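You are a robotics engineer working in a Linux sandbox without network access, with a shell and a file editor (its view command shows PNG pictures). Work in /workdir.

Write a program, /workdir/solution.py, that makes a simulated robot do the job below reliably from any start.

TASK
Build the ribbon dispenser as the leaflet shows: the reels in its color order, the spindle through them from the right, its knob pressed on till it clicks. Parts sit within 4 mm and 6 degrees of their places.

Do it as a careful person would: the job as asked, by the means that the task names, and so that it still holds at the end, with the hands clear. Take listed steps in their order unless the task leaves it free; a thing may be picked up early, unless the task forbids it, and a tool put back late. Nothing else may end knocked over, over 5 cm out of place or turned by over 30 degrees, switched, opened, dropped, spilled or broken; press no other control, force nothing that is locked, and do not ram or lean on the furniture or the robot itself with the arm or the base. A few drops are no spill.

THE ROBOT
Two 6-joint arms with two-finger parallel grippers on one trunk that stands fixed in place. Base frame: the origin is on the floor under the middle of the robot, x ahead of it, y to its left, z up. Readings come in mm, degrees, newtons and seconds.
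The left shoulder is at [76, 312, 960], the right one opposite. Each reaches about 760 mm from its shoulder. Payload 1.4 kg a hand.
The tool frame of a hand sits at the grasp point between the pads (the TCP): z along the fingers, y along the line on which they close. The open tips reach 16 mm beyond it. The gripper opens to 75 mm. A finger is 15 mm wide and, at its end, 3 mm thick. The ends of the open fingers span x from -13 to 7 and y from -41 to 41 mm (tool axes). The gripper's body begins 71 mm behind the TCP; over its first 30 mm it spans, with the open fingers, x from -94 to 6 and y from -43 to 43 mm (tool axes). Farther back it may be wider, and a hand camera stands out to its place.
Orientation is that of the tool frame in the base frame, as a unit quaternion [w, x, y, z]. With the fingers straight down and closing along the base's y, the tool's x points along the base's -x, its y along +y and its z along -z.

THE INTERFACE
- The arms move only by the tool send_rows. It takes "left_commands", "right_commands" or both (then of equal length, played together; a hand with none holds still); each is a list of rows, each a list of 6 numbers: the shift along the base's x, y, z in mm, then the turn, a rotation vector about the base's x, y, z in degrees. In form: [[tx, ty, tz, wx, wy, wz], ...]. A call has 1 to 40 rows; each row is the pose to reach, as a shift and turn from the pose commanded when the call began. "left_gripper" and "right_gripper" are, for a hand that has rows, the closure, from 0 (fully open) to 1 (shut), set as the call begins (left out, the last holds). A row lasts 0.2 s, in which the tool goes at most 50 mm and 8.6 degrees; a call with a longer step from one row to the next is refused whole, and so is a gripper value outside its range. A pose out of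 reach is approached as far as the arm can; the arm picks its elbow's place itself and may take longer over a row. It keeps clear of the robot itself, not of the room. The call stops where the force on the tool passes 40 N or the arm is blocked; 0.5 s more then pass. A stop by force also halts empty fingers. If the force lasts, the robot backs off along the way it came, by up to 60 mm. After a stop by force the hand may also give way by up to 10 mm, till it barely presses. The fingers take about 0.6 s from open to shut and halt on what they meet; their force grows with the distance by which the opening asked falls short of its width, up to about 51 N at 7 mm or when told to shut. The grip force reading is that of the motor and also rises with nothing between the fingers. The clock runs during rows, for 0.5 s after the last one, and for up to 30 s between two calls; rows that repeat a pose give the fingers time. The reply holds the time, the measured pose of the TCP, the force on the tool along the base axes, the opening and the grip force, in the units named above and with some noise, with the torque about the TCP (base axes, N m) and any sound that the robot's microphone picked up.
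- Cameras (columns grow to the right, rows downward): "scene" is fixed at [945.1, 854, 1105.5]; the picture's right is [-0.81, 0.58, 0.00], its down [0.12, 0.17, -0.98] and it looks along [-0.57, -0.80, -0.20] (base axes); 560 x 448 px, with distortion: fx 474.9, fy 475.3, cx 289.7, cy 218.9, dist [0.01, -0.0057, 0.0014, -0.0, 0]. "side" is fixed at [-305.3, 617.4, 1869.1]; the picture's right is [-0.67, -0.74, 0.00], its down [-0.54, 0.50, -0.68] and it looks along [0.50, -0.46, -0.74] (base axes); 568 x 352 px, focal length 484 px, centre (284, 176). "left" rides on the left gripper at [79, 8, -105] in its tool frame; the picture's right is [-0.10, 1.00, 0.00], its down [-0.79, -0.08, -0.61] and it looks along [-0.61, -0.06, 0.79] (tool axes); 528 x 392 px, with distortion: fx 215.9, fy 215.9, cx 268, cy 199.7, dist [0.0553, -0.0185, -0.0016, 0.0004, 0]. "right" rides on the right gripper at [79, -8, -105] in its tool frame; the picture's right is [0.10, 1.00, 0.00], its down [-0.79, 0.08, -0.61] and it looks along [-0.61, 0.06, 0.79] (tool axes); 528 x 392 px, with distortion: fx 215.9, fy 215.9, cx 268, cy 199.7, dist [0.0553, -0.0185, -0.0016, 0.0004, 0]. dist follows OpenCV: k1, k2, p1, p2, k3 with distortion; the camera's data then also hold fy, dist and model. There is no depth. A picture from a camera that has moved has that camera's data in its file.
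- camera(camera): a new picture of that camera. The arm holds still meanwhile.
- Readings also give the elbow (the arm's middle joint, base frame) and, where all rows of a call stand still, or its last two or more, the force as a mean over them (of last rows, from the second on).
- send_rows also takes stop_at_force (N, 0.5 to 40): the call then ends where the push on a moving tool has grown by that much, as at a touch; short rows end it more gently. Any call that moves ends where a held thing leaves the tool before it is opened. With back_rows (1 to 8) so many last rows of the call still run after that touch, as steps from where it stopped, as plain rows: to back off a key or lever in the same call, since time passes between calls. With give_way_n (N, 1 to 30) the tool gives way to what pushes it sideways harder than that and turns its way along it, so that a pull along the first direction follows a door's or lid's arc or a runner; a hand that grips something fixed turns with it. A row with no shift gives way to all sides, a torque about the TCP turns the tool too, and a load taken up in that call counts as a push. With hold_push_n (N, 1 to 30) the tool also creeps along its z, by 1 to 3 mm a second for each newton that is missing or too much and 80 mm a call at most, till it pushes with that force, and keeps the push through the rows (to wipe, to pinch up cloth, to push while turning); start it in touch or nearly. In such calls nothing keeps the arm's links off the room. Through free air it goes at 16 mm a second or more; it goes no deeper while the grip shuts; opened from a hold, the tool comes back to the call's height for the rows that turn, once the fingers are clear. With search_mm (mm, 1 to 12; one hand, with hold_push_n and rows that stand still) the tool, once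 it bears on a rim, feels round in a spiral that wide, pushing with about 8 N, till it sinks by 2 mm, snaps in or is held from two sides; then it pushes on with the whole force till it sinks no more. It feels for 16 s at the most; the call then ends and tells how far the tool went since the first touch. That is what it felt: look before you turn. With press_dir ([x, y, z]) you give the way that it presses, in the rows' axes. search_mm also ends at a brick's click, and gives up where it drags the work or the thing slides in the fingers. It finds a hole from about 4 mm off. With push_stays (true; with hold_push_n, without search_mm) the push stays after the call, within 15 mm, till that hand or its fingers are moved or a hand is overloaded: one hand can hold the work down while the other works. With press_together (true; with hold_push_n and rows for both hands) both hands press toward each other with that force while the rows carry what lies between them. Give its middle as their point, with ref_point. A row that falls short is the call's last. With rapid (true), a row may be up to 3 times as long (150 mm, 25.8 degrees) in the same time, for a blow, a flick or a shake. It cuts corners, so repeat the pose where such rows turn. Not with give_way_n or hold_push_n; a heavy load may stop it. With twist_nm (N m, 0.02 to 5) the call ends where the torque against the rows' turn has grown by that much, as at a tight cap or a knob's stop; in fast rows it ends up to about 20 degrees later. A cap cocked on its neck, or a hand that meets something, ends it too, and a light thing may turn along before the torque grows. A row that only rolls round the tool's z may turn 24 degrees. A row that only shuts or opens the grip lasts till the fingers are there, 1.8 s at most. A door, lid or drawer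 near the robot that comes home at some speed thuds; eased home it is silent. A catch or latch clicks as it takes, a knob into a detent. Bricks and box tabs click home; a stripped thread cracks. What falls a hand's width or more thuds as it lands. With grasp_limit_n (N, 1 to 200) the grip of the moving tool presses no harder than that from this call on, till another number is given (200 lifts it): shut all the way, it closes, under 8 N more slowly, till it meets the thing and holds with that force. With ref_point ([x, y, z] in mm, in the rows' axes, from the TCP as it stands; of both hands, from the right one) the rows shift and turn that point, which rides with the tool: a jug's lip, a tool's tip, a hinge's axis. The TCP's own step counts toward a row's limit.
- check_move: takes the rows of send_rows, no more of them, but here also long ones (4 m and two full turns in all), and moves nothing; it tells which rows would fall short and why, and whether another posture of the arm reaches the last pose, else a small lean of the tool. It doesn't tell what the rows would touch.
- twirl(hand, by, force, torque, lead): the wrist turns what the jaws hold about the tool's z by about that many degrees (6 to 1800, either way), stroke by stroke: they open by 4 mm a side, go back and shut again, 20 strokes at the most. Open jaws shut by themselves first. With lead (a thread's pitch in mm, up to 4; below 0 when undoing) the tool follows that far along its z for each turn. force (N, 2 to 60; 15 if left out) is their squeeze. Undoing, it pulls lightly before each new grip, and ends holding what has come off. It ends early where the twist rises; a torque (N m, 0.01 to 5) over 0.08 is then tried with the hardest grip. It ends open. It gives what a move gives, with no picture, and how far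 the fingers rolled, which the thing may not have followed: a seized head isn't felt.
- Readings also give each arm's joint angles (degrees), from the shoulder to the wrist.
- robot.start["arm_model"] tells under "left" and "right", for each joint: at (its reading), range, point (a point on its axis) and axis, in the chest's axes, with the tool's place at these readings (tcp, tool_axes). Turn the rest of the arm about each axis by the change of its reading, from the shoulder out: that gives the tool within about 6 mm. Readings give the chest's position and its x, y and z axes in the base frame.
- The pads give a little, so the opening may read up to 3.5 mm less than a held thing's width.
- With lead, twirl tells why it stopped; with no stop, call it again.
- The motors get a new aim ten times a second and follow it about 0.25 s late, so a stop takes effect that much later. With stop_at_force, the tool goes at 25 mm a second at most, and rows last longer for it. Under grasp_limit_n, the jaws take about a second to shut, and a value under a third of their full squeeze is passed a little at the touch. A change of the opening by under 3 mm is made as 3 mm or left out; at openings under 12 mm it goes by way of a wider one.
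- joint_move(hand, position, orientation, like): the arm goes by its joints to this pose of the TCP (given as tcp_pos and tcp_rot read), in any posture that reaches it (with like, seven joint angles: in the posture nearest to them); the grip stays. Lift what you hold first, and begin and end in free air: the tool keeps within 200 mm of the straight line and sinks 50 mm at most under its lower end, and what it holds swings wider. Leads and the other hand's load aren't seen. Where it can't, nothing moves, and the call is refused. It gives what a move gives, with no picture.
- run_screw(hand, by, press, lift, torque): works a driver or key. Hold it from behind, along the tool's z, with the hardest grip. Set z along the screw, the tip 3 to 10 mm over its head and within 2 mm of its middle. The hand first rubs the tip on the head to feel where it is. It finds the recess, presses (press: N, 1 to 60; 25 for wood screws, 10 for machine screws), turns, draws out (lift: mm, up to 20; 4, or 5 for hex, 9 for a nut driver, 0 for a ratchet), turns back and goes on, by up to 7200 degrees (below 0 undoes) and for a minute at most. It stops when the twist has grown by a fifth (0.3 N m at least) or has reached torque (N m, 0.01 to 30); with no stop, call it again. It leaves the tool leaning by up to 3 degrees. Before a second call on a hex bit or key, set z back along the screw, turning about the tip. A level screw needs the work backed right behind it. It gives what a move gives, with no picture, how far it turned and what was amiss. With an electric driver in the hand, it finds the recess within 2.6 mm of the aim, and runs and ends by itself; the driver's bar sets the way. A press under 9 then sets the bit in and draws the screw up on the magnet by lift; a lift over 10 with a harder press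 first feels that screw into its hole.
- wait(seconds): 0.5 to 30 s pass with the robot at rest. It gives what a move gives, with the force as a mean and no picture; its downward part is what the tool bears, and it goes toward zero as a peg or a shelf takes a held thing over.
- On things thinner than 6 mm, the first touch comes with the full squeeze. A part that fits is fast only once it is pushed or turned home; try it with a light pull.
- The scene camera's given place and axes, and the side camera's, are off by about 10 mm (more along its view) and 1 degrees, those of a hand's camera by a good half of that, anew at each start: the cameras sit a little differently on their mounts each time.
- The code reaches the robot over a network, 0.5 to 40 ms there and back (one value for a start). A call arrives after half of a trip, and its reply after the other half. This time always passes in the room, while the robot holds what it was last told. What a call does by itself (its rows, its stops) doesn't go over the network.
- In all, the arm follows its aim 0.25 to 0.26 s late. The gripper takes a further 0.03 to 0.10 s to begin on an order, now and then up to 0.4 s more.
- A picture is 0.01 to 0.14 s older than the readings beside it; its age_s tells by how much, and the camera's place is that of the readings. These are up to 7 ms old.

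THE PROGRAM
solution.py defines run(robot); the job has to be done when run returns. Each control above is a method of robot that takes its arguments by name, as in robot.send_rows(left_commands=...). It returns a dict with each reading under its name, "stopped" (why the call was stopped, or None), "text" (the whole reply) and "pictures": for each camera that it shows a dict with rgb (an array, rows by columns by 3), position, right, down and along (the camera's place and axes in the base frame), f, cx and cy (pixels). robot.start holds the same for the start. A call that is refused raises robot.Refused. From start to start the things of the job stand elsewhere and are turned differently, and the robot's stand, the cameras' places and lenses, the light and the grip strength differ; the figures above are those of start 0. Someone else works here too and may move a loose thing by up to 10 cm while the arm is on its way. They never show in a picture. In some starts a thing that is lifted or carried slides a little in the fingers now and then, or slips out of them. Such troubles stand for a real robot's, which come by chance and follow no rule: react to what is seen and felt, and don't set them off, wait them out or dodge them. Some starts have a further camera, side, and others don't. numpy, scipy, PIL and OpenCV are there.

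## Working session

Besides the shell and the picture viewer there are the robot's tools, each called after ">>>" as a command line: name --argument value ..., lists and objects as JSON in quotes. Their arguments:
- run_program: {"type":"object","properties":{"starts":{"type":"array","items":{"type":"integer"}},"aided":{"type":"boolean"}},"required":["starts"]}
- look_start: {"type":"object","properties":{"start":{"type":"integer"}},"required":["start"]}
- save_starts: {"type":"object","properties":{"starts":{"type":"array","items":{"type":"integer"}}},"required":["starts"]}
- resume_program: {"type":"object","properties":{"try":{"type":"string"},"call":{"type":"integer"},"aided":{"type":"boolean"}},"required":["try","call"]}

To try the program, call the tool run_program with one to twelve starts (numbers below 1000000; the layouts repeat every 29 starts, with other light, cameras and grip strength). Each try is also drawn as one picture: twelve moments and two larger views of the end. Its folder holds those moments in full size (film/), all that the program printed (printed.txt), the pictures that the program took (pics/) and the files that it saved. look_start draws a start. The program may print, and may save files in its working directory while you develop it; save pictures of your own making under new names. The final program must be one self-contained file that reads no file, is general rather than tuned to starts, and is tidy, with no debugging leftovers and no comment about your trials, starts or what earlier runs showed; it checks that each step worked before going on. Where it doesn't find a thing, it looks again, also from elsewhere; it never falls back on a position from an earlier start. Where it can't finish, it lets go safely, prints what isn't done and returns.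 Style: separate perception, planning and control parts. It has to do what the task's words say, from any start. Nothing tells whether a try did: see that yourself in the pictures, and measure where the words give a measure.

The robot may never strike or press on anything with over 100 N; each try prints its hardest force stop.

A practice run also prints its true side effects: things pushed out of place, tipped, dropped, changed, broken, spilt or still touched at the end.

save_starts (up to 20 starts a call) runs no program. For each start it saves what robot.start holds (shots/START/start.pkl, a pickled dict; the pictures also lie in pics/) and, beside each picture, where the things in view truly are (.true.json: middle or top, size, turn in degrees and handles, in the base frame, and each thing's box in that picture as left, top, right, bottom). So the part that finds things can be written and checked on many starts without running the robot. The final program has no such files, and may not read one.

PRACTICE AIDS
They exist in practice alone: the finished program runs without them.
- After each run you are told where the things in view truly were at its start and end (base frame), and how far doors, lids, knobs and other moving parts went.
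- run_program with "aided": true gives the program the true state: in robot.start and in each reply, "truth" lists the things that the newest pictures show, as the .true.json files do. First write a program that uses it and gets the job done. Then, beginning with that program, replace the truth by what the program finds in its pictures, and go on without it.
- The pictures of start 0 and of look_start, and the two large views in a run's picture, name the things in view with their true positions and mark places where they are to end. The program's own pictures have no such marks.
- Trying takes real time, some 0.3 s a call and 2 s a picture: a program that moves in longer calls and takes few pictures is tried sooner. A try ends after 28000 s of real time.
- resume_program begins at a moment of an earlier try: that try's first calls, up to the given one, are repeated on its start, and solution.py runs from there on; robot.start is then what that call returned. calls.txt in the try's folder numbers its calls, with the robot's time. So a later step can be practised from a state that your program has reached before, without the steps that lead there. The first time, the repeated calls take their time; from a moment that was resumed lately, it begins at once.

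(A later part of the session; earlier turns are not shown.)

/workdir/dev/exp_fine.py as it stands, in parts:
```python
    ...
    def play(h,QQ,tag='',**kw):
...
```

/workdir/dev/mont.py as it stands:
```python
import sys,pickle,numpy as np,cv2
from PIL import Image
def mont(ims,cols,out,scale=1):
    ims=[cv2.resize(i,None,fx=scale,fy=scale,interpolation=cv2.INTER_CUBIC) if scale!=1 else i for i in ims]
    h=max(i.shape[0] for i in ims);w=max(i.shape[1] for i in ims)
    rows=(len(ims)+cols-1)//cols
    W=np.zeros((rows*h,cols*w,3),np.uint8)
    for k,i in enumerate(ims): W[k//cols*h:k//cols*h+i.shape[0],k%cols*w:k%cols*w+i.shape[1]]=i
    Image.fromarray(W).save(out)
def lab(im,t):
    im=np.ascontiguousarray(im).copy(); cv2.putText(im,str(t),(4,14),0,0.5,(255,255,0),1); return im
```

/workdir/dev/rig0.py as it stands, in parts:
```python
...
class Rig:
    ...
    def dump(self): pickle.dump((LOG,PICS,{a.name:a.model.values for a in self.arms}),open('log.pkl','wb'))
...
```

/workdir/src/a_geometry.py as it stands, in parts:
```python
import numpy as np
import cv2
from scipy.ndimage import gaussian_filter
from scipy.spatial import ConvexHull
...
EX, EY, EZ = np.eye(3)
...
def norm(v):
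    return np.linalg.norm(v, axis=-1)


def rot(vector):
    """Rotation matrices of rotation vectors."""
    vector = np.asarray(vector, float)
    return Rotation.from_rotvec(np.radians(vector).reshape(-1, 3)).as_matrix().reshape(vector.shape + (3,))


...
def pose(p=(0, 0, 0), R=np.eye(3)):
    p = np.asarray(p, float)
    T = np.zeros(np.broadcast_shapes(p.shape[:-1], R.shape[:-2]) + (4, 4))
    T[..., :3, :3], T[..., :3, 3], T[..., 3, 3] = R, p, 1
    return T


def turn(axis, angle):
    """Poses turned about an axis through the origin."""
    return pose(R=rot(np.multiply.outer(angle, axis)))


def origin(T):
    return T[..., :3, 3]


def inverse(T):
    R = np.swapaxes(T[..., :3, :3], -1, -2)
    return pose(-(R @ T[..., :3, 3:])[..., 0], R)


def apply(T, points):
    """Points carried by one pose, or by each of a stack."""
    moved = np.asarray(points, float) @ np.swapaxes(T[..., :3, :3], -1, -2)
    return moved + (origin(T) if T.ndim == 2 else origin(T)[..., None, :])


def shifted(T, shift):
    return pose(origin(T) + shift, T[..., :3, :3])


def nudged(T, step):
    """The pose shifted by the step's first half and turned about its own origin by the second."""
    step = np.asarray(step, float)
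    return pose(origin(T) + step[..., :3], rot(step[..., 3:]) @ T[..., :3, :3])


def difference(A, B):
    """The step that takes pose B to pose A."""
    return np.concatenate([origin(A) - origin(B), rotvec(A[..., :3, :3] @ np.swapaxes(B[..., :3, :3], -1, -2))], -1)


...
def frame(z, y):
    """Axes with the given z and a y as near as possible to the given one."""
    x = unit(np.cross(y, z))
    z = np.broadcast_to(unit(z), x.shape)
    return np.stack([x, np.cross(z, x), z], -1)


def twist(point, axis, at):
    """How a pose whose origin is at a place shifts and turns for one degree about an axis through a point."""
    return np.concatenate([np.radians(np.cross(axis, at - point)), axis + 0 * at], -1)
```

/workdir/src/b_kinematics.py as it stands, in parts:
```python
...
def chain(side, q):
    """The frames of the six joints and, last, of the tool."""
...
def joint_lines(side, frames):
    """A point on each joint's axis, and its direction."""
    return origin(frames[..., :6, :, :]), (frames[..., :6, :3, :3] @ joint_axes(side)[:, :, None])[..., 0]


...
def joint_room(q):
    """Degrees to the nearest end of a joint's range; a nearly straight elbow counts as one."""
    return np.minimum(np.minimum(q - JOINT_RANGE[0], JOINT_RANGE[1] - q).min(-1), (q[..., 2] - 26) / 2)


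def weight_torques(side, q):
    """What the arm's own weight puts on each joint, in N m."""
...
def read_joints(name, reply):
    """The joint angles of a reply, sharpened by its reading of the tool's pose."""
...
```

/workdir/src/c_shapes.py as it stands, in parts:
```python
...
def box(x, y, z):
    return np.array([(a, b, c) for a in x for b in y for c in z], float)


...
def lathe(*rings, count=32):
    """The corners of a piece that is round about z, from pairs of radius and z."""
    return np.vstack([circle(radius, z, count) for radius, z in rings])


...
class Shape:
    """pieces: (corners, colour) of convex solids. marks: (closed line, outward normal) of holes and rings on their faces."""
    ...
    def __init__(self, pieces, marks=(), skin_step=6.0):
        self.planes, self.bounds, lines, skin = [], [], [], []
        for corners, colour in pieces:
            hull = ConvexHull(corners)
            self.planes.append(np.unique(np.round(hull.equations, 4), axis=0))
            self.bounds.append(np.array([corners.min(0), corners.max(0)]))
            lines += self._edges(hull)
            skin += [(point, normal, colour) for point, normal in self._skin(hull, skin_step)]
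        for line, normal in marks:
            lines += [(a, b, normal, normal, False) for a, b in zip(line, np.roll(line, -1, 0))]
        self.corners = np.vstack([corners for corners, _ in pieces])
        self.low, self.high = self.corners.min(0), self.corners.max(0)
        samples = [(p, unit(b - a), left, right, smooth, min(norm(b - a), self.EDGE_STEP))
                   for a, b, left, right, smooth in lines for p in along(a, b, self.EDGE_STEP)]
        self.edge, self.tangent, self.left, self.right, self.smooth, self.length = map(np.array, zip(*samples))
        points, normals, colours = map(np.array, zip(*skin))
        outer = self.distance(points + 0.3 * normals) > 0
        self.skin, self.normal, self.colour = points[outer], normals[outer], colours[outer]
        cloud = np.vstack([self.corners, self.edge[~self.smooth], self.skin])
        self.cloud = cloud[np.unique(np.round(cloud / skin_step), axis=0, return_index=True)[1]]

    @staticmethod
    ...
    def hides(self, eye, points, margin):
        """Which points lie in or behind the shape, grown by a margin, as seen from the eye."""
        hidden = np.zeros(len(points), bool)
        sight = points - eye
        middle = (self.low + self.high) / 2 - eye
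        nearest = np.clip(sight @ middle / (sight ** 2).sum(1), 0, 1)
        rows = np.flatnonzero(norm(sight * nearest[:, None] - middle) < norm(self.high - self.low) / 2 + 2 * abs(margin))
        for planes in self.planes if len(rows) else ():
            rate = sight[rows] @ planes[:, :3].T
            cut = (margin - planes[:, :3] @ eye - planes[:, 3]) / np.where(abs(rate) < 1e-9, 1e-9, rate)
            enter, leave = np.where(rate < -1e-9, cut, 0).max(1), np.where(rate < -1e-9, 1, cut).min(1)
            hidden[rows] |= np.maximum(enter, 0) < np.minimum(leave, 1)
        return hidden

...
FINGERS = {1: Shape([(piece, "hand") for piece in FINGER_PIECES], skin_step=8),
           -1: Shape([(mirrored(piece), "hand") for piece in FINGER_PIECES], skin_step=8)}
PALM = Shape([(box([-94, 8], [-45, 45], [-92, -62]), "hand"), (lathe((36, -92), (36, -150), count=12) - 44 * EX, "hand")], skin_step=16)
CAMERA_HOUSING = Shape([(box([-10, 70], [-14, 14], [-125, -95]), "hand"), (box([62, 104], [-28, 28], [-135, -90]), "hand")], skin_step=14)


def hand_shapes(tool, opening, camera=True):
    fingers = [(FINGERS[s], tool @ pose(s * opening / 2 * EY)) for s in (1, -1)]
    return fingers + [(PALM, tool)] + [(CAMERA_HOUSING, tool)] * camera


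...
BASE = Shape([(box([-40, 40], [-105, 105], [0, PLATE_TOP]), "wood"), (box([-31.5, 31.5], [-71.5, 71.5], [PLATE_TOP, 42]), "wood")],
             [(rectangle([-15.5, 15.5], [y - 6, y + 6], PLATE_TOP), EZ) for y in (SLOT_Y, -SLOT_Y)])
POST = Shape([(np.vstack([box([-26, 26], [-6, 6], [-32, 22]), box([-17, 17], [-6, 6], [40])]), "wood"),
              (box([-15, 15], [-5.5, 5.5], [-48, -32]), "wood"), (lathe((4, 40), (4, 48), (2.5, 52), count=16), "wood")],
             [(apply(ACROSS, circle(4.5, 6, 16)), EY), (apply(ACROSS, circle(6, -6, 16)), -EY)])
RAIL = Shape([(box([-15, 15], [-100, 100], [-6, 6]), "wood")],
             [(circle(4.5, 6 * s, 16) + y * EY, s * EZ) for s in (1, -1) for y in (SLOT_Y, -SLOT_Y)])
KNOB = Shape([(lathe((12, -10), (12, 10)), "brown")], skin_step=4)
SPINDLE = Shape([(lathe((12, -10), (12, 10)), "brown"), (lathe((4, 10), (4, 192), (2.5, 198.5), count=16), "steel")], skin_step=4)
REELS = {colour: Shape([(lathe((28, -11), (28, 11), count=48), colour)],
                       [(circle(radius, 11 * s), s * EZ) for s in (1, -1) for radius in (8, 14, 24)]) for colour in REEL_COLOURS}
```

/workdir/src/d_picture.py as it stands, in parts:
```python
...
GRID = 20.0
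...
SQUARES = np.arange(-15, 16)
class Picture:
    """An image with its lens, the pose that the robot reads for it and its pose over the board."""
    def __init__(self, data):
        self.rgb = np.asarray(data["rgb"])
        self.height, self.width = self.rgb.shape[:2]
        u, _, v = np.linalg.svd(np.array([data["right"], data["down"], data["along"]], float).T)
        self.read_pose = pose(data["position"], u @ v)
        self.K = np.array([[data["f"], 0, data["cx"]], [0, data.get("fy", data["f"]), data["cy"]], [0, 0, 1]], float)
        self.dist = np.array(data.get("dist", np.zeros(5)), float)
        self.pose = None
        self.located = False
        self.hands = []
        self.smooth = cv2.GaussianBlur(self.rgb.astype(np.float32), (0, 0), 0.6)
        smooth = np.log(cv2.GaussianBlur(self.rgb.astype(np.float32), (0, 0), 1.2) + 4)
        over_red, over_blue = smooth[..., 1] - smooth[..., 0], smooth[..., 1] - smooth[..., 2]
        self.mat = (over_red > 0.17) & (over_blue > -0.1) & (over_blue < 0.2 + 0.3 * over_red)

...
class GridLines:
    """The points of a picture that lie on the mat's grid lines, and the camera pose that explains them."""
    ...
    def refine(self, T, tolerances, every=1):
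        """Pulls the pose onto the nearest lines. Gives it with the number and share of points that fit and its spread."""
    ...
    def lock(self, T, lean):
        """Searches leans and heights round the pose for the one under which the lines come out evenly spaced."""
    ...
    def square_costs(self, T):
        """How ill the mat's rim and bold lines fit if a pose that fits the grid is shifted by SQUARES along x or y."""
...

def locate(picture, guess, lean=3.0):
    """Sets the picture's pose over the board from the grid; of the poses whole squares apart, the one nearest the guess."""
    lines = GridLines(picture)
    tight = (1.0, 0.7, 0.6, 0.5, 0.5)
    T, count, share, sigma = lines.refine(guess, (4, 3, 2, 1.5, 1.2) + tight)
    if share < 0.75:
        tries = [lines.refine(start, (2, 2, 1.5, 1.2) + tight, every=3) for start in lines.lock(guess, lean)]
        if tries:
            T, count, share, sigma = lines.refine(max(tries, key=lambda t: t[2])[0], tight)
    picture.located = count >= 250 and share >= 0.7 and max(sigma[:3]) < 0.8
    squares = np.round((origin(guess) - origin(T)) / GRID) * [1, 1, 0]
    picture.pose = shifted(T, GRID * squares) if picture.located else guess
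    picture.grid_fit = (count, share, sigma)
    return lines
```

View /workdir/view/a.png

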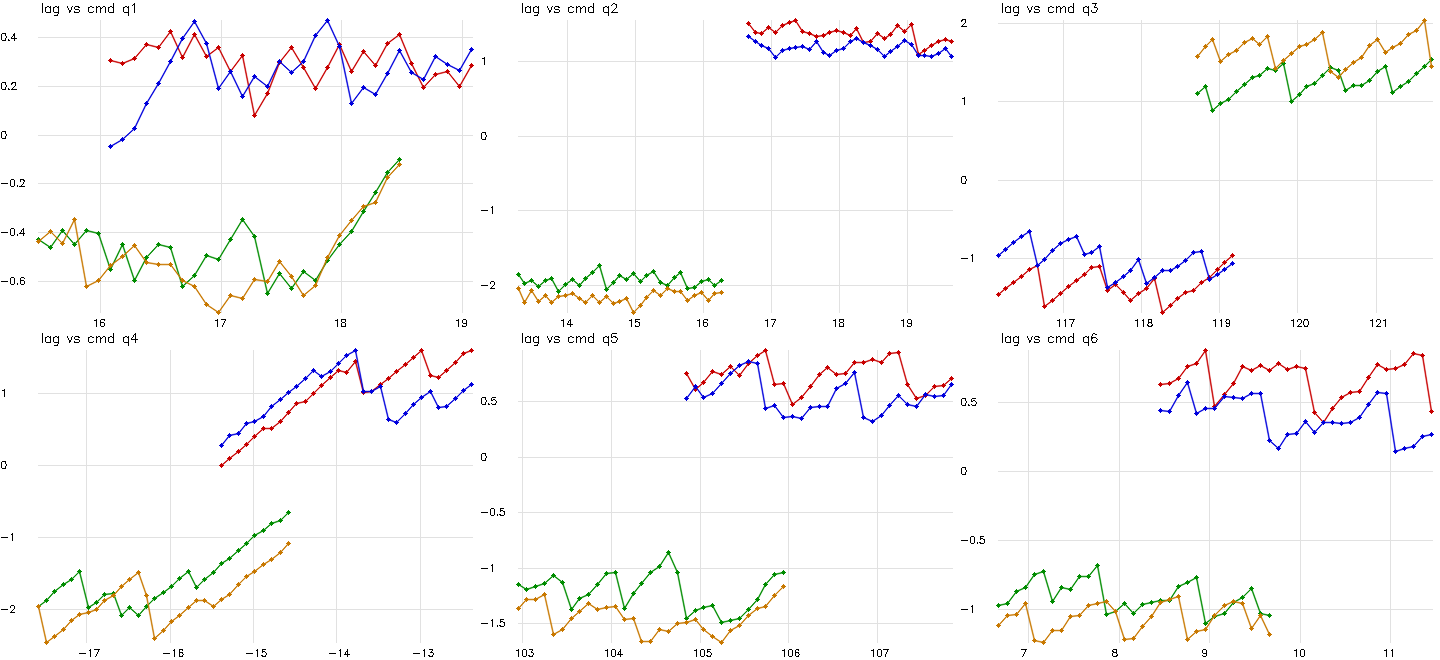

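```bash
cd /workdir; python - <<'E'
import re
p='src/a_geometry.py'; s=open(p).read()
s=s.replace('''    """Poses turned about an axis through the origin."""
    return pose(R=rot(np.multiply.outer(angle, axis)))
''','''    """Poses turned about a unit axis through the origin."""
    K, angle = np.cross(np.eye(3), axis), np.radians(angle)
    return pose(R=np.eye(3) + np.multiply.outer(np.sin(angle), K) + np.multiply.outer(1 - np.cos(angle), K @ K))
''')
s=s.replace("import numpy as np\nimport cv2\n","import itertools\nfrom collections import namedtuple\n\nimport cv2\nimport numpy as np\n")
open(p,'w').write(s)
p='src/c_shapes.py'; s=open(p).read()
s=s.replace('''        self.corners = np.vstack([corners for corners, _ in pieces])
        self.low, self.high = self.corners.min(0), self.corners.max(0)
''','''        self.pieces = [corners for corners, _ in pieces]
        self.corners = np.vstack(self.pieces)
        self.low, self.high = self.corners.min(0), self.corners.max(0)
        self.middle = (self.low + self.high) / 2
        self.radius = norm(self.corners - self.middle).max()
''')
s=s.replace('''        middle = (self.low + self.high) / 2 - eye
''','''        middle = self.middle - eye
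''').replace("< norm(self.high - self.low) / 2 + 2 * abs(margin))","< self.radius + 2 * abs(margin))")
s=s.replace('''        cloud = np.vstack([self.corners, self.edge[~self.smooth], self.skin])
        self.cloud = cloud[np.unique(np.round(cloud / skin_step), axis=0, return_index=True)[1]]
''','''        cloud = np.vstack([self.corners, self.edge[~self.smooth], self.skin])
        self.cloud = cloud[np.unique(np.round(cloud / skin_step), axis=0, return_index=True)[1]]
''')
s=s.replace('''tool @ pose(s * opening / 2 * EY))''','''tool @ pose(np.multiply.outer(opening, s * EY / 2)))''')
s=s.replace('''

def hand_shapes(''','''
WRIST_LINK = Shape([(apply(turn(EX, 90), lathe((32, -36), (32, 36), count=8)), "hand"),
                    (box([-36, 36], [-32, 32], [-104, -30]), "hand")], skin_step=24)
FOREARM_LINK = Shape([(np.vstack([box([0], [-35, 35], [-30, 85]), box([245], [-30, 30], [32, 88])]), "hand")], skin_step=30)


def hand_shapes(''').replace('skin_step=14)\n\nWRIST','skin_step=14)\nWRIST')
open(p,'w').write(s)
p='src/d_picture.py'; s=open(p).read()
s=s[:s.index('def locate(')]+'''def on_nearest_square(T, guess):
    """Of the poses whole squares from T, which fit the grid as well, the one nearest the guess."""
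    return shifted(T, GRID * np.round((origin(guess) - origin(T)) / GRID) * [1, 1, 0])


def locate(picture, guess, lean=3.0):
    """Sets the picture's pose over the board from the grid, or to the guess where it shows too little of that."""
    lines = GridLines(picture)
    tight = (1.0, 0.7, 0.6, 0.5, 0.5)
    T, count, share, spread = lines.refine(guess, (4, 3, 2, 1.5, 1.2) + tight)
    if share < 0.7 and lean:
        tries = [lines.refine(start, (2, 2, 1.5, 1.2) + tight, every=3) for start in lines.lock(guess, lean)]
        if tries:
            T, count, share, spread = lines.refine(max(tries, key=lambda t: t[2])[0], tight)
    picture.located = count >= 250 and share >= 0.6 and max(spread[:3]) < 0.8
    picture.pose = on_nearest_square(T, guess) if picture.located else guess
    picture.spread, picture.grid_fit = spread, (count, share)
    return lines
'''
s=s.replace("        self.located = False\n","        self.located, self.spread = False, None\n")
open(p,'w').write(s)
E
cat > src/f_calibration.py <<'E'
def nominal_mount(side):
    """A hand camera's pose in its tool frame, as the robot's data sheet has it."""
    return pose([79.4, 7.6 * side, -105], frame([-0.6095, -0.0598 * side, 0.7905], [-0.7868, -0.0772 * side, -0.6124]))


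# A picture with the arm's joint readings, and the way that each joint last moved.
Sight = namedtuple("Sight", "q way picture")


class ArmModel:
    """Where an arm's camera and fingers truly are over the board for its joint readings, learnt from located pictures.

    The unknowns are the robot's stand, the camera's mount, and each joint's offset, sag under weight and play.
    """

    PRIOR = np.array([[300, 300, 60, 1, 1, 3], [5, 5, 8, 0.7, 0.7, 0.7], [2, 2, 2, 4, 2, 2], [0.5] * 6, [0.2] * 6], float)
    NOISE = np.repeat([0.4, 0.1], 3)
    ANY_SQUARE = np.array([1e3, 1e3, 0, 0, 0, 0])

    def __init__(self, side):
        self.side, self.first_stand = side, pose([-490, 40, -749])
        self.values = np.zeros((5, 6))
        self.samples = []
        self.local = (np.zeros(6), np.zeros(6))
        self._derive()

    def _derive(self):
        self.stand = nudged(np.eye(4), self.values[0]) @ self.first_stand
        self.mount = nominal_mount(self.side) @ nudged(np.eye(4), self.values[1])

    def _joint_error(self, q, way):
        return self.values[2] + self.values[3] * weight_torques(self.side, q) + self.values[4] * way

    def _near_error(self, q, way):
        """The joints' error, with what the newest picture left unexplained for postures near its own."""
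        at, rest = self.local
        return self._joint_error(q, way) + rest * np.exp(-((q - at) ** 2).sum(-1, keepdims=True) / 800)

    def frames(self, q, way=0):
        """The true frames of the joints and, last, of the tool."""
        return self.stand @ chain(self.side, q + self._near_error(q, way))

    def camera(self, q, way):
        return self.frames(q, way)[6] @ self.mount

    def joints_for(self, tool, way=0):
        """The readings at which the tool truly has these poses."""
        true = joints_for(self.side, inverse(self.stand) @ tool)[0]
        return true - self._near_error(true - self._joint_error(true, way), way)

    def room(self, tool):
        """By how many degrees the joints stay within their range at these poses, both truly and as they read."""
        true, room = joints_for(self.side, inverse(self.stand) @ tool)
        return np.minimum(room, joint_room(true - self._joint_error(np.array([0, 20, 110, 0, 90, 0.0]), 0)))

    def _jacobian(self, q, way):
        frames = self.stand @ chain(self.side, q + self._joint_error(q, way))
        camera = frames[:, 6] @ self.mount
        at, own = origin(camera)[:, None], np.swapaxes(camera[:, :3, :3], 1, 2)
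        joints = twist(*joint_lines(self.side, frames), at)
        board = np.broadcast_to(np.eye(3), own.shape)
        columns = [np.concatenate([board, 0 * board], -1), twist(0 * at, board, at), np.concatenate([own, 0 * own], -1),
                   twist(at, own, at + 0 * own), joints, joints * weight_torques(self.side, q)[..., None], joints * way[..., None]]
        return camera, np.swapaxes(np.concatenate(columns, 1), 1, 2)

    def _sample(self, sight, doubt=0):
        return sight.q, sight.way, sight.picture.pose, np.hypot(self.NOISE, 3 * sight.picture.spread) + doubt

    def _refit(self):
        q, way, seen, noise = map(np.array, zip(*self.samples))
        prior = 1 / self.PRIOR.ravel()
        for round_ in range(4):
            camera, J = self._jacobian(q, way)
            miss = difference(seen, camera) / noise
            trust = (1 + (miss ** 2).mean(1) / 9 * (round_ > 1)) ** -0.5
            A = np.vstack([(J * (trust[:, None] / noise)[..., None]).reshape(-1, 30), np.diag(prior)])
            b = np.r_[(miss * trust[:, None]).ravel(), -prior * self.values.ravel()]
            self.values = self.values + np.linalg.lstsq(A, b, rcond=None)[0].reshape(5, 6)
            self._derive()

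    def calibrate(self, sights):
        """Learns the arm from its first pictures: from their lean and height, then from their squares, one by one.

        Gives the costs of the whole squares by which the board may still be miscounted.
        """
        grids = {}
        for k, sight in 2 * list(enumerate(sights)):
            if k not in grids:
                lines = locate(sight.picture, self.camera(sight.q, sight.way), 7.5 if len(grids) < 3 else 3.0)
                if sight.picture.located:
                    grids[k] = lines
                    self.samples.append(self._sample(sight, self.ANY_SQUARE))
                    self._refit()
        for row, k in enumerate(grids):
            sights[k].picture.pose = on_nearest_square(sights[k].picture.pose, self.camera(sights[k].q, sights[k].way))
            self.samples[row] = self._sample(sights[k])
            self._refit()
        return sum(np.minimum(lines.square_costs(lines.picture.pose), 60) for lines in grids.values())

    def shift_board(self, shift):
        self.first_stand = shifted(self.first_stand, shift)
        self.samples = [(q, way, shifted(camera, shift), noise) for q, way, camera, noise in self.samples]
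        self._refit()

    def learn(self, sight):
        """Refines the model by a located picture, and makes it agree with that one as far as it is sharp."""
        self.samples = [s for s in self.samples if abs(s[0] - sight.q).max() > 2 or abs(s[1] - sight.way).max() > 0.5]
        self.samples = self.samples[-120:] + [self._sample(sight)]
        self._refit()
        true = joints_for(self.side, inverse(self.stand) @ sight.picture.pose @ inverse(self.mount))[0]
        self.local = (sight.q, true - sight.q - self._joint_error(sight.q, sight.way))


def agree_on_squares(models, costs):
    """The shifts of the two arms' boards that fit the mat's rim and bold lines best and put both on one trunk."""
    apart = np.subtract(*(apply(model.stand, [60, 0, 960]) for model in models))
    shifts = np.zeros((2, 3))
    for axis in (0, 1):
        total = costs[0][axis][:, None] + costs[1][axis] + ((apart[axis] + GRID * (SQUARES[:, None] - SQUARES)) / 10) ** 2
        shifts[:, axis] = GRID * SQUARES[list(np.unravel_index(np.argmin(total), total.shape))]
    return shifts
E
cat > src/m_control.py <<'E'
# ======================================================================================
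# Control: the joints are soft and stick, so commands lead them and readings close the loop.
# ======================================================================================


class Setback(Exception):
    """A step did not go as meant; looking again and planning anew may mend it."""


class GiveUp(Exception):
    """The job can't be finished."""


def eased(start, end, count):
    share = (1 - np.cos(np.arange(1, count + 1) / count * np.pi)) / 2
    return start + np.outer(share, end - start)


class Arm:
    """One arm: its readings, where it truly is, and the commands that take it along a path of joint angles."""

    STIFFNESS = np.array([1.4, 1.4, 1.4, 0.17, 0.17, 0.17])
    FRICTION = np.array([0.38, 0.9, 1.05, 1.45, 0.95, 0.8])
    FRICTION_UNDER_LOAD = np.array([0, 0.1, 0.03, 0, 0, 0])
    SAG = np.array([0, -0.1, -0.2, -0.05, 0, 0])
    SCATTER = np.array([0.15, 0.15, 0.25, 0.22, 0.18, 0.18])

    def __init__(self, rig, name, reply):
        self.rig, self.name, self.side = rig, name, SIDES[name]
        self.model = ArmModel(self.side)
        self.q, self.way = read_joints(name, reply), np.zeros(6)
        self.command = self.q
        self.lag = np.zeros((2, 6))
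        self.load = None
        self.read(reply)

    def read(self, reply):
        q = read_joints(self.name, reply)
        self.way = np.clip(self.way + (q - self.q) / 0.17, -1, 1)
        self.q, self.opening = q, reply[self.name + "_opening"]

    def tool(self):
        return self.model.frames(self.q, self.way)[6]

    def jacobian(self, point):
        """How a point of the board frame that rides with the tool shifts and turns for a degree of each joint."""
        return twist(*joint_lines(self.side, self.model.frames(self.q, self.way)), point).T

    def bend(self, force, point):
        """By how much the command must lead the joints for the tool to push with this force at this point."""
        return np.degrees(self.jacobian(point)[:3].T @ force) / 1000 / self.STIFFNESS

    def resting(self, q):
        """The command under which joints at q feel no pull either way."""
        return q + self.SAG + self.lag.mean(0)

    def leading(self, q, way):
        """The command under which joints that move this way come to q."""
        band = self.FRICTION + self.FRICTION_UNDER_LOAD * abs(weight_torques(self.side, q))
        return self.resting(q) + way * (band + (self.lag[1] - self.lag[0]) / 2)

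    def follow(self, path, free=True):
        """Goes along joint angles, one a row. In free air it learns from how far the joints end off."""
        path, start = np.array(path), self.q
        steps = np.diff(np.vstack([start, path]), axis=0)
        way = np.sign(steps) * np.clip(abs(steps) / 0.02, 0, 1)
        commands = list(self.leading(path, way))
        self.rig.send({self: commands + 2 * commands[-1:] + [self.resting(path[-1])]})
        if free:
            short = np.clip(path[-1] - self.q, -0.6, 0.6)
            stuck = abs(self.q - start) < 0.04
            short = np.where(stuck, way[-1] * 0.4, short)
            self.lag += 0.3 * short * [way[-1] <= -1, way[-1] >= 1]
            self.lag = np.clip(self.lag, -1, 1)

    def swing(self, corners):
        """Goes by straight lines in joint space from corner to corner."""
        path = []
        for start, end in zip([self.q] + corners[:-1], corners):
            tools = chain(self.side, np.linspace(start, end, 5))[:, 6]
            length = norm(np.diff(origin(tools), axis=0)).sum()
            path += list(eased(start, end, int(max(length / 20, abs(end - start).max() / 4)) + 3))
        self.follow(path)

    def line(self, target, step=7.0, free=True):
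        """Takes the tool along a straight line."""
        tool = self.tool()
        way = difference(target, tool)
        count = int(max(norm(way[:3]) / step, norm(way[3:]) * 2.5 / step)) + 2
        tools = nudged(tool, eased(0 * way, way, count))
        if self.model.room(tools).min() < min(0.5, self.model.room(tool) - 0.3):
            raise Setback(f"the {self.name} arm can't follow a line")
        self.follow(self.model.joints_for(tools, self.way), free)

    def inch(self, target, points, metric, free=True):
        """One small step toward a pose, by those few joints whose scatter is worth their help.

        points ride with the tool, and metric scales their misses and the turn so that 1 is good enough.
        Gives False, and stays, where the tool is there.
        """
        tool = self.tool()
        here = apply(tool, points)
        miss = np.c_[apply(target, points) - here, np.tile(difference(target, tool)[3:], (len(here), 1))]
        miss = (miss @ metric.T).ravel() / np.sqrt(len(here))
        J = np.vstack([metric @ self.jacobian(point) for point in here]) / np.sqrt(len(here))
        if norm(miss) < 1:
            return False
        best = (np.inf, None)
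        for chosen in np.array(list(itertools.product((0, 1), repeat=6)))[1:]:
            step = np.linalg.solve((J * chosen).T @ (J * chosen) + 0.02 * np.eye(6), (J * chosen).T @ miss)
            left = norm(miss - J @ step) ** 2 + 0.5 * ((J * chosen * self.SCATTER) ** 2).sum()
            best = min(best, (left, step), key=lambda option: option[0])
        self.follow([self.q + best[1]], free)
        return True

    def settle(self, target, points, metric, tries=6):
        """Inches till the tool is at the pose; tells whether it got there."""
        return not all(self.inch(target, points, metric) for _ in range(tries))

    def relax(self):
        self.rig.send({self: [self.resting(self.q)] * 2})

    def grip(self, opening, force=200):
        self.rig.send({self: [self.command] * 3}, **{self.name + "_gripper": 1 - min(opening, 75) / 75, "grasp_limit_n": force})

    def jump(self, q):
        """A move by the robot's own joint planner, after which the command is known whatever it was."""
        tool = chain(self.side, q)[6]
        reply = self.rig.robot.joint_move(hand=self.name, position=origin(tool).tolist(), like=np.insert(q, 2, 0).tolist(),
                                          orientation=np.roll(Rotation.from_matrix(tool[:3, :3]).as_quat(), 1).tolist())
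        self.command = q
        self.rig.read(reply)

    def rows(self, commands):
        return difference(chain(self.side, commands)[:, 6], chain(self.side, self.command)[6])


def tolerances(axes, shifts, turns):
    """A metric for Arm.inch: the misses that are good enough along and about these axes."""
    return np.kron(np.eye(2), axes[:3, :3].T) / np.r_[shifts, turns][:, None]


class Rig:
    """The robot's two arms and its calls."""

    def __init__(self, robot):
        self.robot = robot
        self.arms = [Arm(self, name, robot.start) for name in SIDES]
        self.heard = ""

    def other(self, arm):
        return self.arms[arm is self.arms[0]]

    def read(self, reply):
        for arm in self.arms:
            arm.read(reply)
        self.heard += reply["text"]

    def send(self, commands, **options):
        """Plays joint commands, equally many for each arm named, in rows short enough to be taken."""
        paths = {arm: np.vstack([arm.command, path]) for arm, path in commands.items()}
        steps = [difference(tools[1:], tools[:-1]) for tools in (chain(arm.side, path)[:, 6] for arm, path in paths.items())]
        counts = np.max([np.maximum(norm(step[:, :3]) / 44, norm(step[:, 3:]) / 7.6) for step in steps], 0).astype(int) + 1
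        paths = {arm: np.vstack([np.linspace(a, b, count + 1)[1:] for a, b, count in zip(path, path[1:], counts)])
                 for arm, path in paths.items()}
        for first in range(0, counts.sum(), 40):
            rows = {arm.name + "_commands": arm.rows(path[first:first + 40]).tolist() for arm, path in paths.items()}
            reply = self.robot.send_rows(**rows, **options)
            self.read(reply)
            for arm, path in paths.items():
                arm.command = path[first:first + 40][-1]
            if reply["stopped"] or "out of reach" in reply["text"]:
                self._regain(paths)
                raise Setback(f"a move ended early ({reply['stopped'] or 'out of reach'})")

    def _regain(self, arms):
        for arm in arms:
            try:
                arm.jump(arm.q)
            except self.robot.Refused:
                arm.command = arm.q

    def sight(self, arm):
        return Sight(arm.q, arm.way, Picture(self.robot.camera(camera=arm.name)["pictures"][arm.name]))
E
cat > solution.py <<'E'
import sys
sys.path.insert(0,'/workdir/dev')
from lib import *
def aimed(p,yaw=0,tilt=0,roll=0):
    return shifted(turn(EZ,yaw)@turn(EY,-tilt)@turn(EZ,roll)@turn(EY,180),p)
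SURVEY=((340,280,1000,0,15,0),(400,300,960,10,30,25),(400,200,930,-15,35,0),(420,130,920,-40,35,0),(430,150,920,0,45,0),(430,230,930,-20,10,-40),(430,260,930,-20,10,45),(400,300,930,-60,30,0),(400,380,960,0,20,0))
def run(robot):
    rig=Rig(robot); D=[]
    home=lambda a:joints_for(a.side,aimed([300,380*a.side,1020],0,15))[0]
    raw=lambda a:robot.camera(camera=a.name)
    for a in sorted(rig.arms,key=lambda a:0): a.jump(home(a))
    for a in rig.arms:
        s=a.side
        for x,y,z,yaw,tilt,roll in SURVEY:
            q=joints_for(s,aimed([x,y*s,z],yaw*s,tilt,roll*s))[0]; a.swing([q]); r=raw(a)
            D.append(dict(name=a.name,q=a.q,way=a.way,data=r['pictures'][a.name],truth=r.get('truth'),other=rig.other(a).q,err=a.q-q))
        a.swing([home(a)])
    print(np.array([d['err'] for d in D]).std(0),[a.lag for a in rig.arms])
    pickle.dump((D,robot.start.get('truth')),open('survey.pkl','wb'))
E
python -c "
import sys; sys.path.insert(0,'dev')
from lib import *
print(turn(EZ,90), [len(s.cloud) for s in (FINGERS[1],PALM,CAMERA_HOUSING,WRIST_LINK,FOREARM_LINK,BASE,POST,RAIL,KNOB,SPINDLE,REELS['red'])])"; df -h /workdir | tail -1
```

```text
[[ 0. -1.  0.  0.]
 [ 1.  0.  0.  0.]
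 [ 0.  0.  1.  0.]
 [ 0.  0.  0.  1.]] [193, 139, 116, 82, 81, 1188, 244, 372, 106, 318, 236]
/dev/vda        252G  1.9G   80G   3% /
```

>>> run_program --starts '[0,3,8,9,13,15,23,24]' --aided true

```text
start 0: the program ran to its end; ended at 77 s after 40 calls; force stops 0; side effects: none; picture: runs/014_start0/film.png
truly, at the start (base frame, mm): dispenser base middle [555.0, -37.0, 771.0], turned -91.0 degrees; end post middle [607.0, 163.0, 799.0], turned -91.0 degrees; end post middle [607.0, 243.0, 799.0], turned -91.0 degrees; ribbon reel middle [538.0, -253.0, 760.0], turned -142.0 degrees; ribbon reel middle [434.0, 304.0, 760.0], turned -18.0 degrees; ribbon reel middle [497.0, -377.0, 760.0], turned -14.0 degrees; ribbon reel middle [393.0, 164.0, 760.0], turned 178.0 degrees; ribbon reel middle [519.0, 195.0, 760.0], turned 43.0 degrees; reel spindle middle [409.0, -41.0, 765.0], turned 179.0 degrees; top rail middle [680.0, -376.0, 753.0], turned 81.0 degrees; spindle knob middle [360.0, -240.0, 759.0], turned -75.0 degrees
truly, at the end (base frame, mm): dispenser base middle [555.0, -37.0, 771.0], turned -91.0 degrees; end post middle [607.0, 163.0, 799.0], turned -91.0 degrees; end post middle [607.0, 243.0, 799.0], turned -91.0 degrees; ribbon reel middle [538.0, -253.0, 760.0], turned -142.0 degrees; ribbon reel middle [434.0, 304.0, 760.0], turned -18.0 degrees; ribbon reel middle [497.0, -377.0, 760.0], turned -14.0 degrees; ribbon reel middle [393.0, 164.0, 760.0], turned 178.0 degrees; ribbon reel middle [519.0, 195.0, 760.0], turned 43.0 degrees; reel spindle middle [409.0, -41.0, 765.0], turned 179.0 degrees; top rail middle [680.0, -376.0, 753.0], turned 81.0 degrees; spindle knob middle [360.0, -240.0, 759.0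], turned -75.0 degrees
[0.14 0.16 0.17 0.26 0.19 0.11] [array([[-0.28,  0.22,  0.15,  0.06, -0.16, -0.2 ],
       [ 0.17, -0.24, -0.13, -0.01,  0.08,  0.03]]), array([[-0.18,  0.16,  0.09,  0.24, -0.15, -0.01],
       [ 0.13, -0.18, -0.1 , -0.06,  0.19, -0.08]])]

start 3: the program ran to its end; ended at 78 s after 40 calls; force stops 0; side effects: none; picture: runs/014_start3/film.png
truly, at the start (base frame, mm): dispenser base middle [450.0, 60.0, 771.0], turned -89.0 degrees; end post middle [498.0, 261.0, 799.0], turned -89.0 degrees; end post middle [498.0, 341.0, 799.0], turned -89.0 degrees; ribbon reel middle [381.0, -146.0, 760.0], turned 167.0 degrees; ribbon reel middle [318.0, 373.0, 760.0], turned -102.0 degrees; ribbon reel middle [395.0, -340.0, 760.0], turned -80.0 degrees; ribbon reel middle [348.0, 218.0, 760.0], turned 66.0 degrees; ribbon reel middle [403.0, 310.0, 760.0], turned -121.0 degrees; reel spindle middle [305.0, 53.0, 765.0], turned -179.0 degrees; top rail middle [513.0, -271.0, 763.0], turned 86.0 degrees; spindle knob middle [268.0, -233.0, 759.0], turned -18.0 degrees; ribbon dispenser board middle [410.0, 60.0, 752.0], turned -89.0 degrees
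truly, at the end (base frame, mm): dispenser base middle [450.0, 60.0, 771.0], turned -89.0 degrees; end post middle [498.0, 261.0, 799.0], turned -89.0 degrees; end post middle [498.0, 341.0, 799.0], turned -89.0 degrees; ribbon reel middle [381.0, -146.0, 760.0], turned 167.0 degrees; ribbon reel middle [318.0, 373.0, 760.0], turned -102.0 degrees; ribbon reel middle [395.0, -340.0, 760.0], turned -80.0 degrees; ribbon reel middle [348.0, 218.0, 760.0], turned 66.0 degrees; ribbon reel middle [403.0, 310.0, 760.0], turned -121.0 degrees; reel spindle middle [305.0, 53.0, 765.0], turned -179.0 degrees; top rail middle [513.0, -271.0, 763.0], turned 86.0 degrees; spindle knob middle [268.0, -233.0, 759.0], turned -18.0 degrees; ribbon dispenser board middle [410.0, 60.0, 752.0], turned -89.0 degrees
[0.11 0.22 0.23 0.3  0.21 0.19] [array([[-0.16,  0.1 , -0.1 ,  0.15, -0.13, -0.25],
       [ 0.08, -0.18,  0.06, -0.18,  0.29,  0.13]]), array([[-0.04,  0.05,  0.11,  0.15, -0.19,  0.03],
       [ 0.04, -0.13, -0.03, -0.12,  0.2 ,  0.08]])]

start 8: the program ran to its end; ended at 78 s after 40 calls; force stops 0; side effects: none; picture: runs/014_start8/film.png
truly, at the start (base frame, mm): dispenser base middle [610.0, -91.0, 771.0], turned -90.0 degrees; end post middle [659.0, 110.0, 799.0], turned -90.0 degrees; end post middle [658.0, 190.0, 799.0], turned -90.0 degrees; ribbon reel middle [535.0, -290.0, 760.0], turned -133.0 degrees; ribbon reel middle [475.0, 256.0, 760.0], turned 52.0 degrees; ribbon reel middle [500.0, -479.0, 760.0], turned 177.0 degrees; ribbon reel middle [439.0, 111.0, 760.0], turned -124.0 degrees; ribbon reel middle [563.0, 159.0, 760.0], turned -122.0 degrees; reel spindle middle [465.0, -97.0, 765.0], turned -180.0 degrees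; top rail middle [723.0, -242.0, 755.0], turned -83.0 degrees; spindle knob middle [455.0, -343.0, 759.0], turned -135.0 degrees
truly, at the end (base frame, mm): dispenser base middle [610.0, -91.0, 771.0], turned -90.0 degrees; end post middle [659.0, 110.0, 799.0], turned -90.0 degrees; end post middle [658.0, 190.0, 799.0], turned -90.0 degrees; ribbon reel middle [535.0, -290.0, 760.0], turned -133.0 degrees; ribbon reel middle [475.0, 256.0, 760.0], turned 52.0 degrees; ribbon reel middle [500.0, -479.0, 760.0], turned 177.0 degrees; ribbon reel middle [439.0, 111.0, 760.0], turned -124.0 degrees; ribbon reel middle [563.0, 159.0, 760.0], turned -122.0 degrees; reel spindle middle [465.0, -97.0, 765.0], turned -180.0 degrees; top rail middle [723.0, -242.0, 755.0], turned -83.0 degrees; spindle knob middle [455.0, -343.0, 759.0], turned -135.0 degrees
[0.11 0.25 0.28 0.3  0.17 0.19] [array([[-0.13,  0.28,  0.21,  0.11, -0.08, -0.16],
       [ 0.08, -0.25, -0.05, -0.12,  0.18,  0.3 ]]), array([[-0.18,  0.14,  0.02,  0.04, -0.19, -0.09],
       [ 0.09, -0.22, -0.03,  0.01,  0.16,  0.14]])]

start 9: the program ran to its end; ended at 78 s after 40 calls; force stops 0; side effects: none; picture: runs/014_start9/film.png
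truly, at the start (base frame, mm): dispenser base middle [555.0, -140.0, 771.0], turned -90.0 degrees; end post middle [605.0, 60.0, 799.0], turned -90.0 degrees; end post middle [605.0, 140.0, 799.0], turned -90.0 degrees; ribbon reel middle [546.0, -335.0, 760.0], turned 2.0 degrees; ribbon reel middle [472.0, 229.0, 760.0], turned -142.0 degrees; ribbon reel middle [563.0, -462.0, 760.0], turned -5.0 degrees; ribbon reel middle [378.0, 45.0, 760.0], turned -135.0 degrees; ribbon reel middle [510.0, 110.0, 760.0], turned -122.0 degrees; reel spindle middle [409.0, -145.0, 765.0], turned -180.0 degrees; top rail middle [691.0, -482.0, 753.0], turned -107.0 degrees; spindle knob middle [406.0, -425.0, 759.0], turned 161.0 degrees
truly, at the end (base frame, mm): dispenser base middle [555.0, -140.0, 771.0], turned -90.0 degrees; end post middle [605.0, 60.0, 799.0], turned -90.0 degrees; end post middle [605.0, 140.0, 799.0], turned -90.0 degrees; ribbon reel middle [546.0, -335.0, 760.0], turned 2.0 degrees; ribbon reel middle [472.0, 229.0, 760.0], turned -142.0 degrees; ribbon reel middle [563.0, -462.0, 760.0], turned -5.0 degrees; ribbon reel middle [378.0, 45.0, 760.0], turned -135.0 degrees; ribbon reel middle [510.0, 110.0, 760.0], turned -122.0 degrees; reel spindle middle [409.0, -145.0, 765.0], turned -180.0 degrees; top rail middle [691.0, -482.0, 753.0], turned -107.0 degrees; spindle knob middle [406.0, -425.0, 759.0], turned 161.0 degrees; ribbon dispenser board middle [515.0, -140.0, 752.0], turned -90.0 degrees
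[0.13 0.14 0.15 0.24 0.17 0.1 ] [array([[-0.19,  0.01,  0.14,  0.14, -0.08, -0.04],
       [ 0.15, -0.24, -0.07, -0.12,  0.16,  0.14]]), array([[-0.18,  0.  ,  0.12,  0.18, -0.15,  0.01],
       [ 0.14, -0.24,  0.06, -0.14,  0.19,  0.08]])]

start 13: the program ran to its end; ended at 78 s after 40 calls; force stops 0; side effects: none; picture: runs/014_start13/film.png
truly, at the start (base frame, mm): dispenser base middle [605.0, -40.0, 771.0], turned -90.0 degrees; end post middle [655.0, 160.0, 799.0], turned -90.0 degrees; end post middle [655.0, 240.0, 799.0], turned -90.0 degrees; ribbon reel middle [565.0, -260.0, 760.0], turned 90.0 degrees; ribbon reel middle [501.0, 351.0, 760.0], turned 30.0 degrees; ribbon reel middle [523.0, -400.0, 760.0], turned 162.0 degrees; ribbon reel middle [475.0, 160.0, 760.0], turned -159.0 degrees; ribbon reel middle [578.0, 196.0, 760.0], turned 72.0 degrees; reel spindle middle [459.0, -46.0, 765.0], turned -180.0 degrees; top rail middle [640.0, -302.0, 760.0], turned 82.0 degrees; spindle knob middle [496.0, -276.0, 759.0], turned 60.0 degrees
truly, at the end (base frame, mm): dispenser base middle [605.0, -40.0, 771.0], turned -90.0 degrees; end post middle [655.0, 160.0, 799.0], turned -90.0 degrees; end post middle [655.0, 240.0, 799.0], turned -90.0 degrees; ribbon reel middle [565.0, -260.0, 760.0], turned 90.0 degrees; ribbon reel middle [501.0, 351.0, 760.0], turned 30.0 degrees; ribbon reel middle [523.0, -400.0, 760.0], turned 162.0 degrees; ribbon reel middle [475.0, 160.0, 760.0], turned -159.0 degrees; ribbon reel middle [578.0, 196.0, 760.0], turned 72.0 degrees; reel spindle middle [459.0, -46.0, 765.0], turned -180.0 degrees; top rail middle [640.0, -302.0, 760.0], turned 82.0 degrees; spindle knob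 middle [496.0, -276.0, 759.0], turned 60.0 degrees
[0.19 0.2  0.23 0.35 0.17 0.15] [array([[-0.32,  0.05,  0.  ,  0.15, -0.01, -0.25],
       [ 0.18, -0.33,  0.1 , -0.2 ,  0.05,  0.17]]), array([[-0.08,  0.07,  0.06,  0.26, -0.15, -0.07],
       [ 0.18, -0.22, -0.05, -0.21,  0.2 ,  0.12]])]

start 15: the program ran to its end; ended at 79 s after 40 calls; force stops 0; side effects: none; picture: runs/014_start15/film.png
truly, at the start (base frame, mm): dispenser base middle [505.0, -40.0, 771.0], turned -90.0 degrees; end post middle [555.0, 160.0, 799.0], turned -90.0 degrees; end post middle [555.0, 240.0, 799.0], turned -90.0 degrees; ribbon reel middle [443.0, -250.0, 760.0], turned -145.0 degrees; ribbon reel middle [375.0, 260.0, 760.0], turned 127.0 degrees; ribbon reel middle [395.0, -430.0, 760.0], turned 127.0 degrees; ribbon reel middle [329.0, 165.0, 760.0], turned -83.0 degrees; ribbon reel middle [460.0, 210.0, 760.0], turned -122.0 degrees; reel spindle middle [359.0, -45.0, 765.0], turned -180.0 degrees; top rail middle [581.0, -360.0, 762.0], turned -54.0 degrees; spindle knob middle [294.0, -310.0, 755.0], turned 32.0 degrees
truly, at the end (base frame, mm): dispenser base middle [505.0, -40.0, 771.0], turned -90.0 degrees; end post middle [555.0, 160.0, 799.0], turned -90.0 degrees; end post middle [555.0, 240.0, 799.0], turned -90.0 degrees; ribbon reel middle [443.0, -250.0, 760.0], turned -145.0 degrees; ribbon reel middle [375.0, 260.0, 760.0], turned 127.0 degrees; ribbon reel middle [395.0, -430.0, 760.0], turned 127.0 degrees; ribbon reel middle [329.0, 165.0, 760.0], turned -83.0 degrees; ribbon reel middle [460.0, 210.0, 760.0], turned -122.0 degrees; reel spindle middle [359.0, -45.0, 765.0], turned -180.0 degrees; top rail middle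 [581.0, -360.0, 762.0], turned -54.0 degrees; spindle knob middle [294.0, -310.0, 755.0], turned 32.0 degrees
[0.11 0.21 0.22 0.31 0.14 0.16] [array([[-0.13,  0.09,  0.15, -0.03, -0.09, -0.18],
       [ 0.03, -0.33,  0.07, -0.03,  0.11,  0.12]]), array([[-0.22,  0.19,  0.03,  0.44, -0.22, -0.2 ],
       [ 0.09, -0.19, -0.12, -0.13,  0.1 ,  0.07]])]

start 23: the program ran to its end; ended at 78 s after 40 calls; force stops 0; side effects: none; picture: runs/014_start23/film.png
truly, at the start (base frame, mm): dispenser base middle [455.0, -40.0, 771.0], turned -90.0 degrees; end post middle [505.0, 160.0, 799.0], turned -90.0 degrees; end post middle [505.0, 240.0, 799.0], turned -90.0 degrees; ribbon reel middle [379.0, -237.0, 760.0], turned 55.0 degrees; ribbon reel middle [316.0, 323.0, 760.0], turned 25.0 degrees; ribbon reel middle [402.0, -379.0, 760.0], turned -33.0 degrees; ribbon reel middle [356.0, 116.0, 760.0], turned -118.0 degrees; ribbon reel middle [410.0, 210.0, 760.0], turned -122.0 degrees; reel spindle middle [309.0, -46.0, 765.0], turned -180.0 degrees; top rail middle [582.0, -363.0, 754.0], turned -41.0 degrees; spindle knob middle [233.0, -250.0, 751.0], turned -80.0 degrees; ribbon dispenser board middle [415.0, -40.0, 752.0], turned -90.0 degrees
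truly, at the end (base frame, mm): dispenser base middle [455.0, -40.0, 771.0], turned -90.0 degrees; end post middle [505.0, 160.0, 799.0], turned -90.0 degrees; end post middle [505.0, 240.0, 799.0], turned -90.0 degrees; ribbon reel middle [379.0, -237.0, 760.0], turned 55.0 degrees; ribbon reel middle [316.0, 323.0, 760.0], turned 25.0 degrees; ribbon reel middle [402.0, -379.0, 760.0], turned -33.0 degrees; ribbon reel middle [356.0, 116.0, 760.0], turned -118.0 degrees; ribbon reel middle [410.0, 210.0, 760.0], turned -122.0 degrees; reel spindle middle [309.0, -46.0, 765.0], turned -180.0 degrees; top rail middle [582.0, -363.0, 754.0], turned -41.0 degrees; spindle knob middle [233.0, -250.0, 751.0], turned -80.0 degrees
[0.19 0.21 0.23 0.22 0.23 0.15] [array([[-0.17,  0.18,  0.23, -0.07, -0.27,  0.  ],
       [ 0.2 , -0.28,  0.  , -0.09,  0.27,  0.16]]), array([[-0.07,  0.05, -0.01, -0.11, -0.16, -0.01],
       [ 0.08, -0.2 ,  0.04,  0.05,  0.21,  0.08]])]

start 24: the program ran to its end; ended at 79 s after 40 calls; force stops 0; side effects: none; picture: runs/014_start24/film.png
truly, at the start (base frame, mm): dispenser base middle [605.0, -140.0, 771.0], turned -90.0 degrees; end post middle [655.0, 60.0, 799.0], turned -90.0 degrees; end post middle [655.0, 140.0, 799.0], turned -90.0 degrees; ribbon reel middle [532.0, -311.0, 760.0], turned -162.0 degrees; ribbon reel middle [474.0, 225.0, 760.0], turned -46.0 degrees; ribbon reel middle [533.0, -512.0, 760.0], turned -130.0 degrees; ribbon reel middle [426.0, 61.0, 760.0], turned -100.0 degrees; ribbon reel middle [560.0, 110.0, 760.0], turned -122.0 degrees; reel spindle middle [459.0, -145.0, 765.0], turned -180.0 degrees; top rail middle [753.0, -483.0, 757.0], turned -12.0 degrees;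 spindle knob middle [437.0, -404.0, 759.0], turned 62.0 degrees
truly, at the end (base frame, mm): dispenser base middle [605.0, -140.0, 771.0], turned -90.0 degrees; end post middle [655.0, 60.0, 799.0], turned -90.0 degrees; end post middle [655.0, 140.0, 799.0], turned -90.0 degrees; ribbon reel middle [532.0, -311.0, 760.0], turned -162.0 degrees; ribbon reel middle [474.0, 225.0, 760.0], turned -46.0 degrees; ribbon reel middle [533.0, -512.0, 760.0], turned -130.0 degrees; ribbon reel middle [426.0, 61.0, 760.0], turned -100.0 degrees; ribbon reel middle [560.0, 110.0, 760.0], turned -122.0 degrees; reel spindle middle [459.0, -145.0, 765.0], turned -180.0 degrees; top rail middle [753.0, -483.0, 757.0], turned -12.0 degrees; spindle knob middle [437.0, -404.0, 759.0], turned 62.0 degrees
[0.12 0.16 0.2  0.23 0.25 0.18] [array([[-0.11,  0.12,  0.1 ,  0.21, -0.31, -0.22],
       [ 0.1 , -0.23,  0.01, -0.09,  0.37,  0.18]]), array([[-0.16,  0.08,  0.05,  0.04, -0.15, -0.16],
       [ 0.07, -0.13, -0.1 ,  0.09,  0.13,  0.19]])]
```

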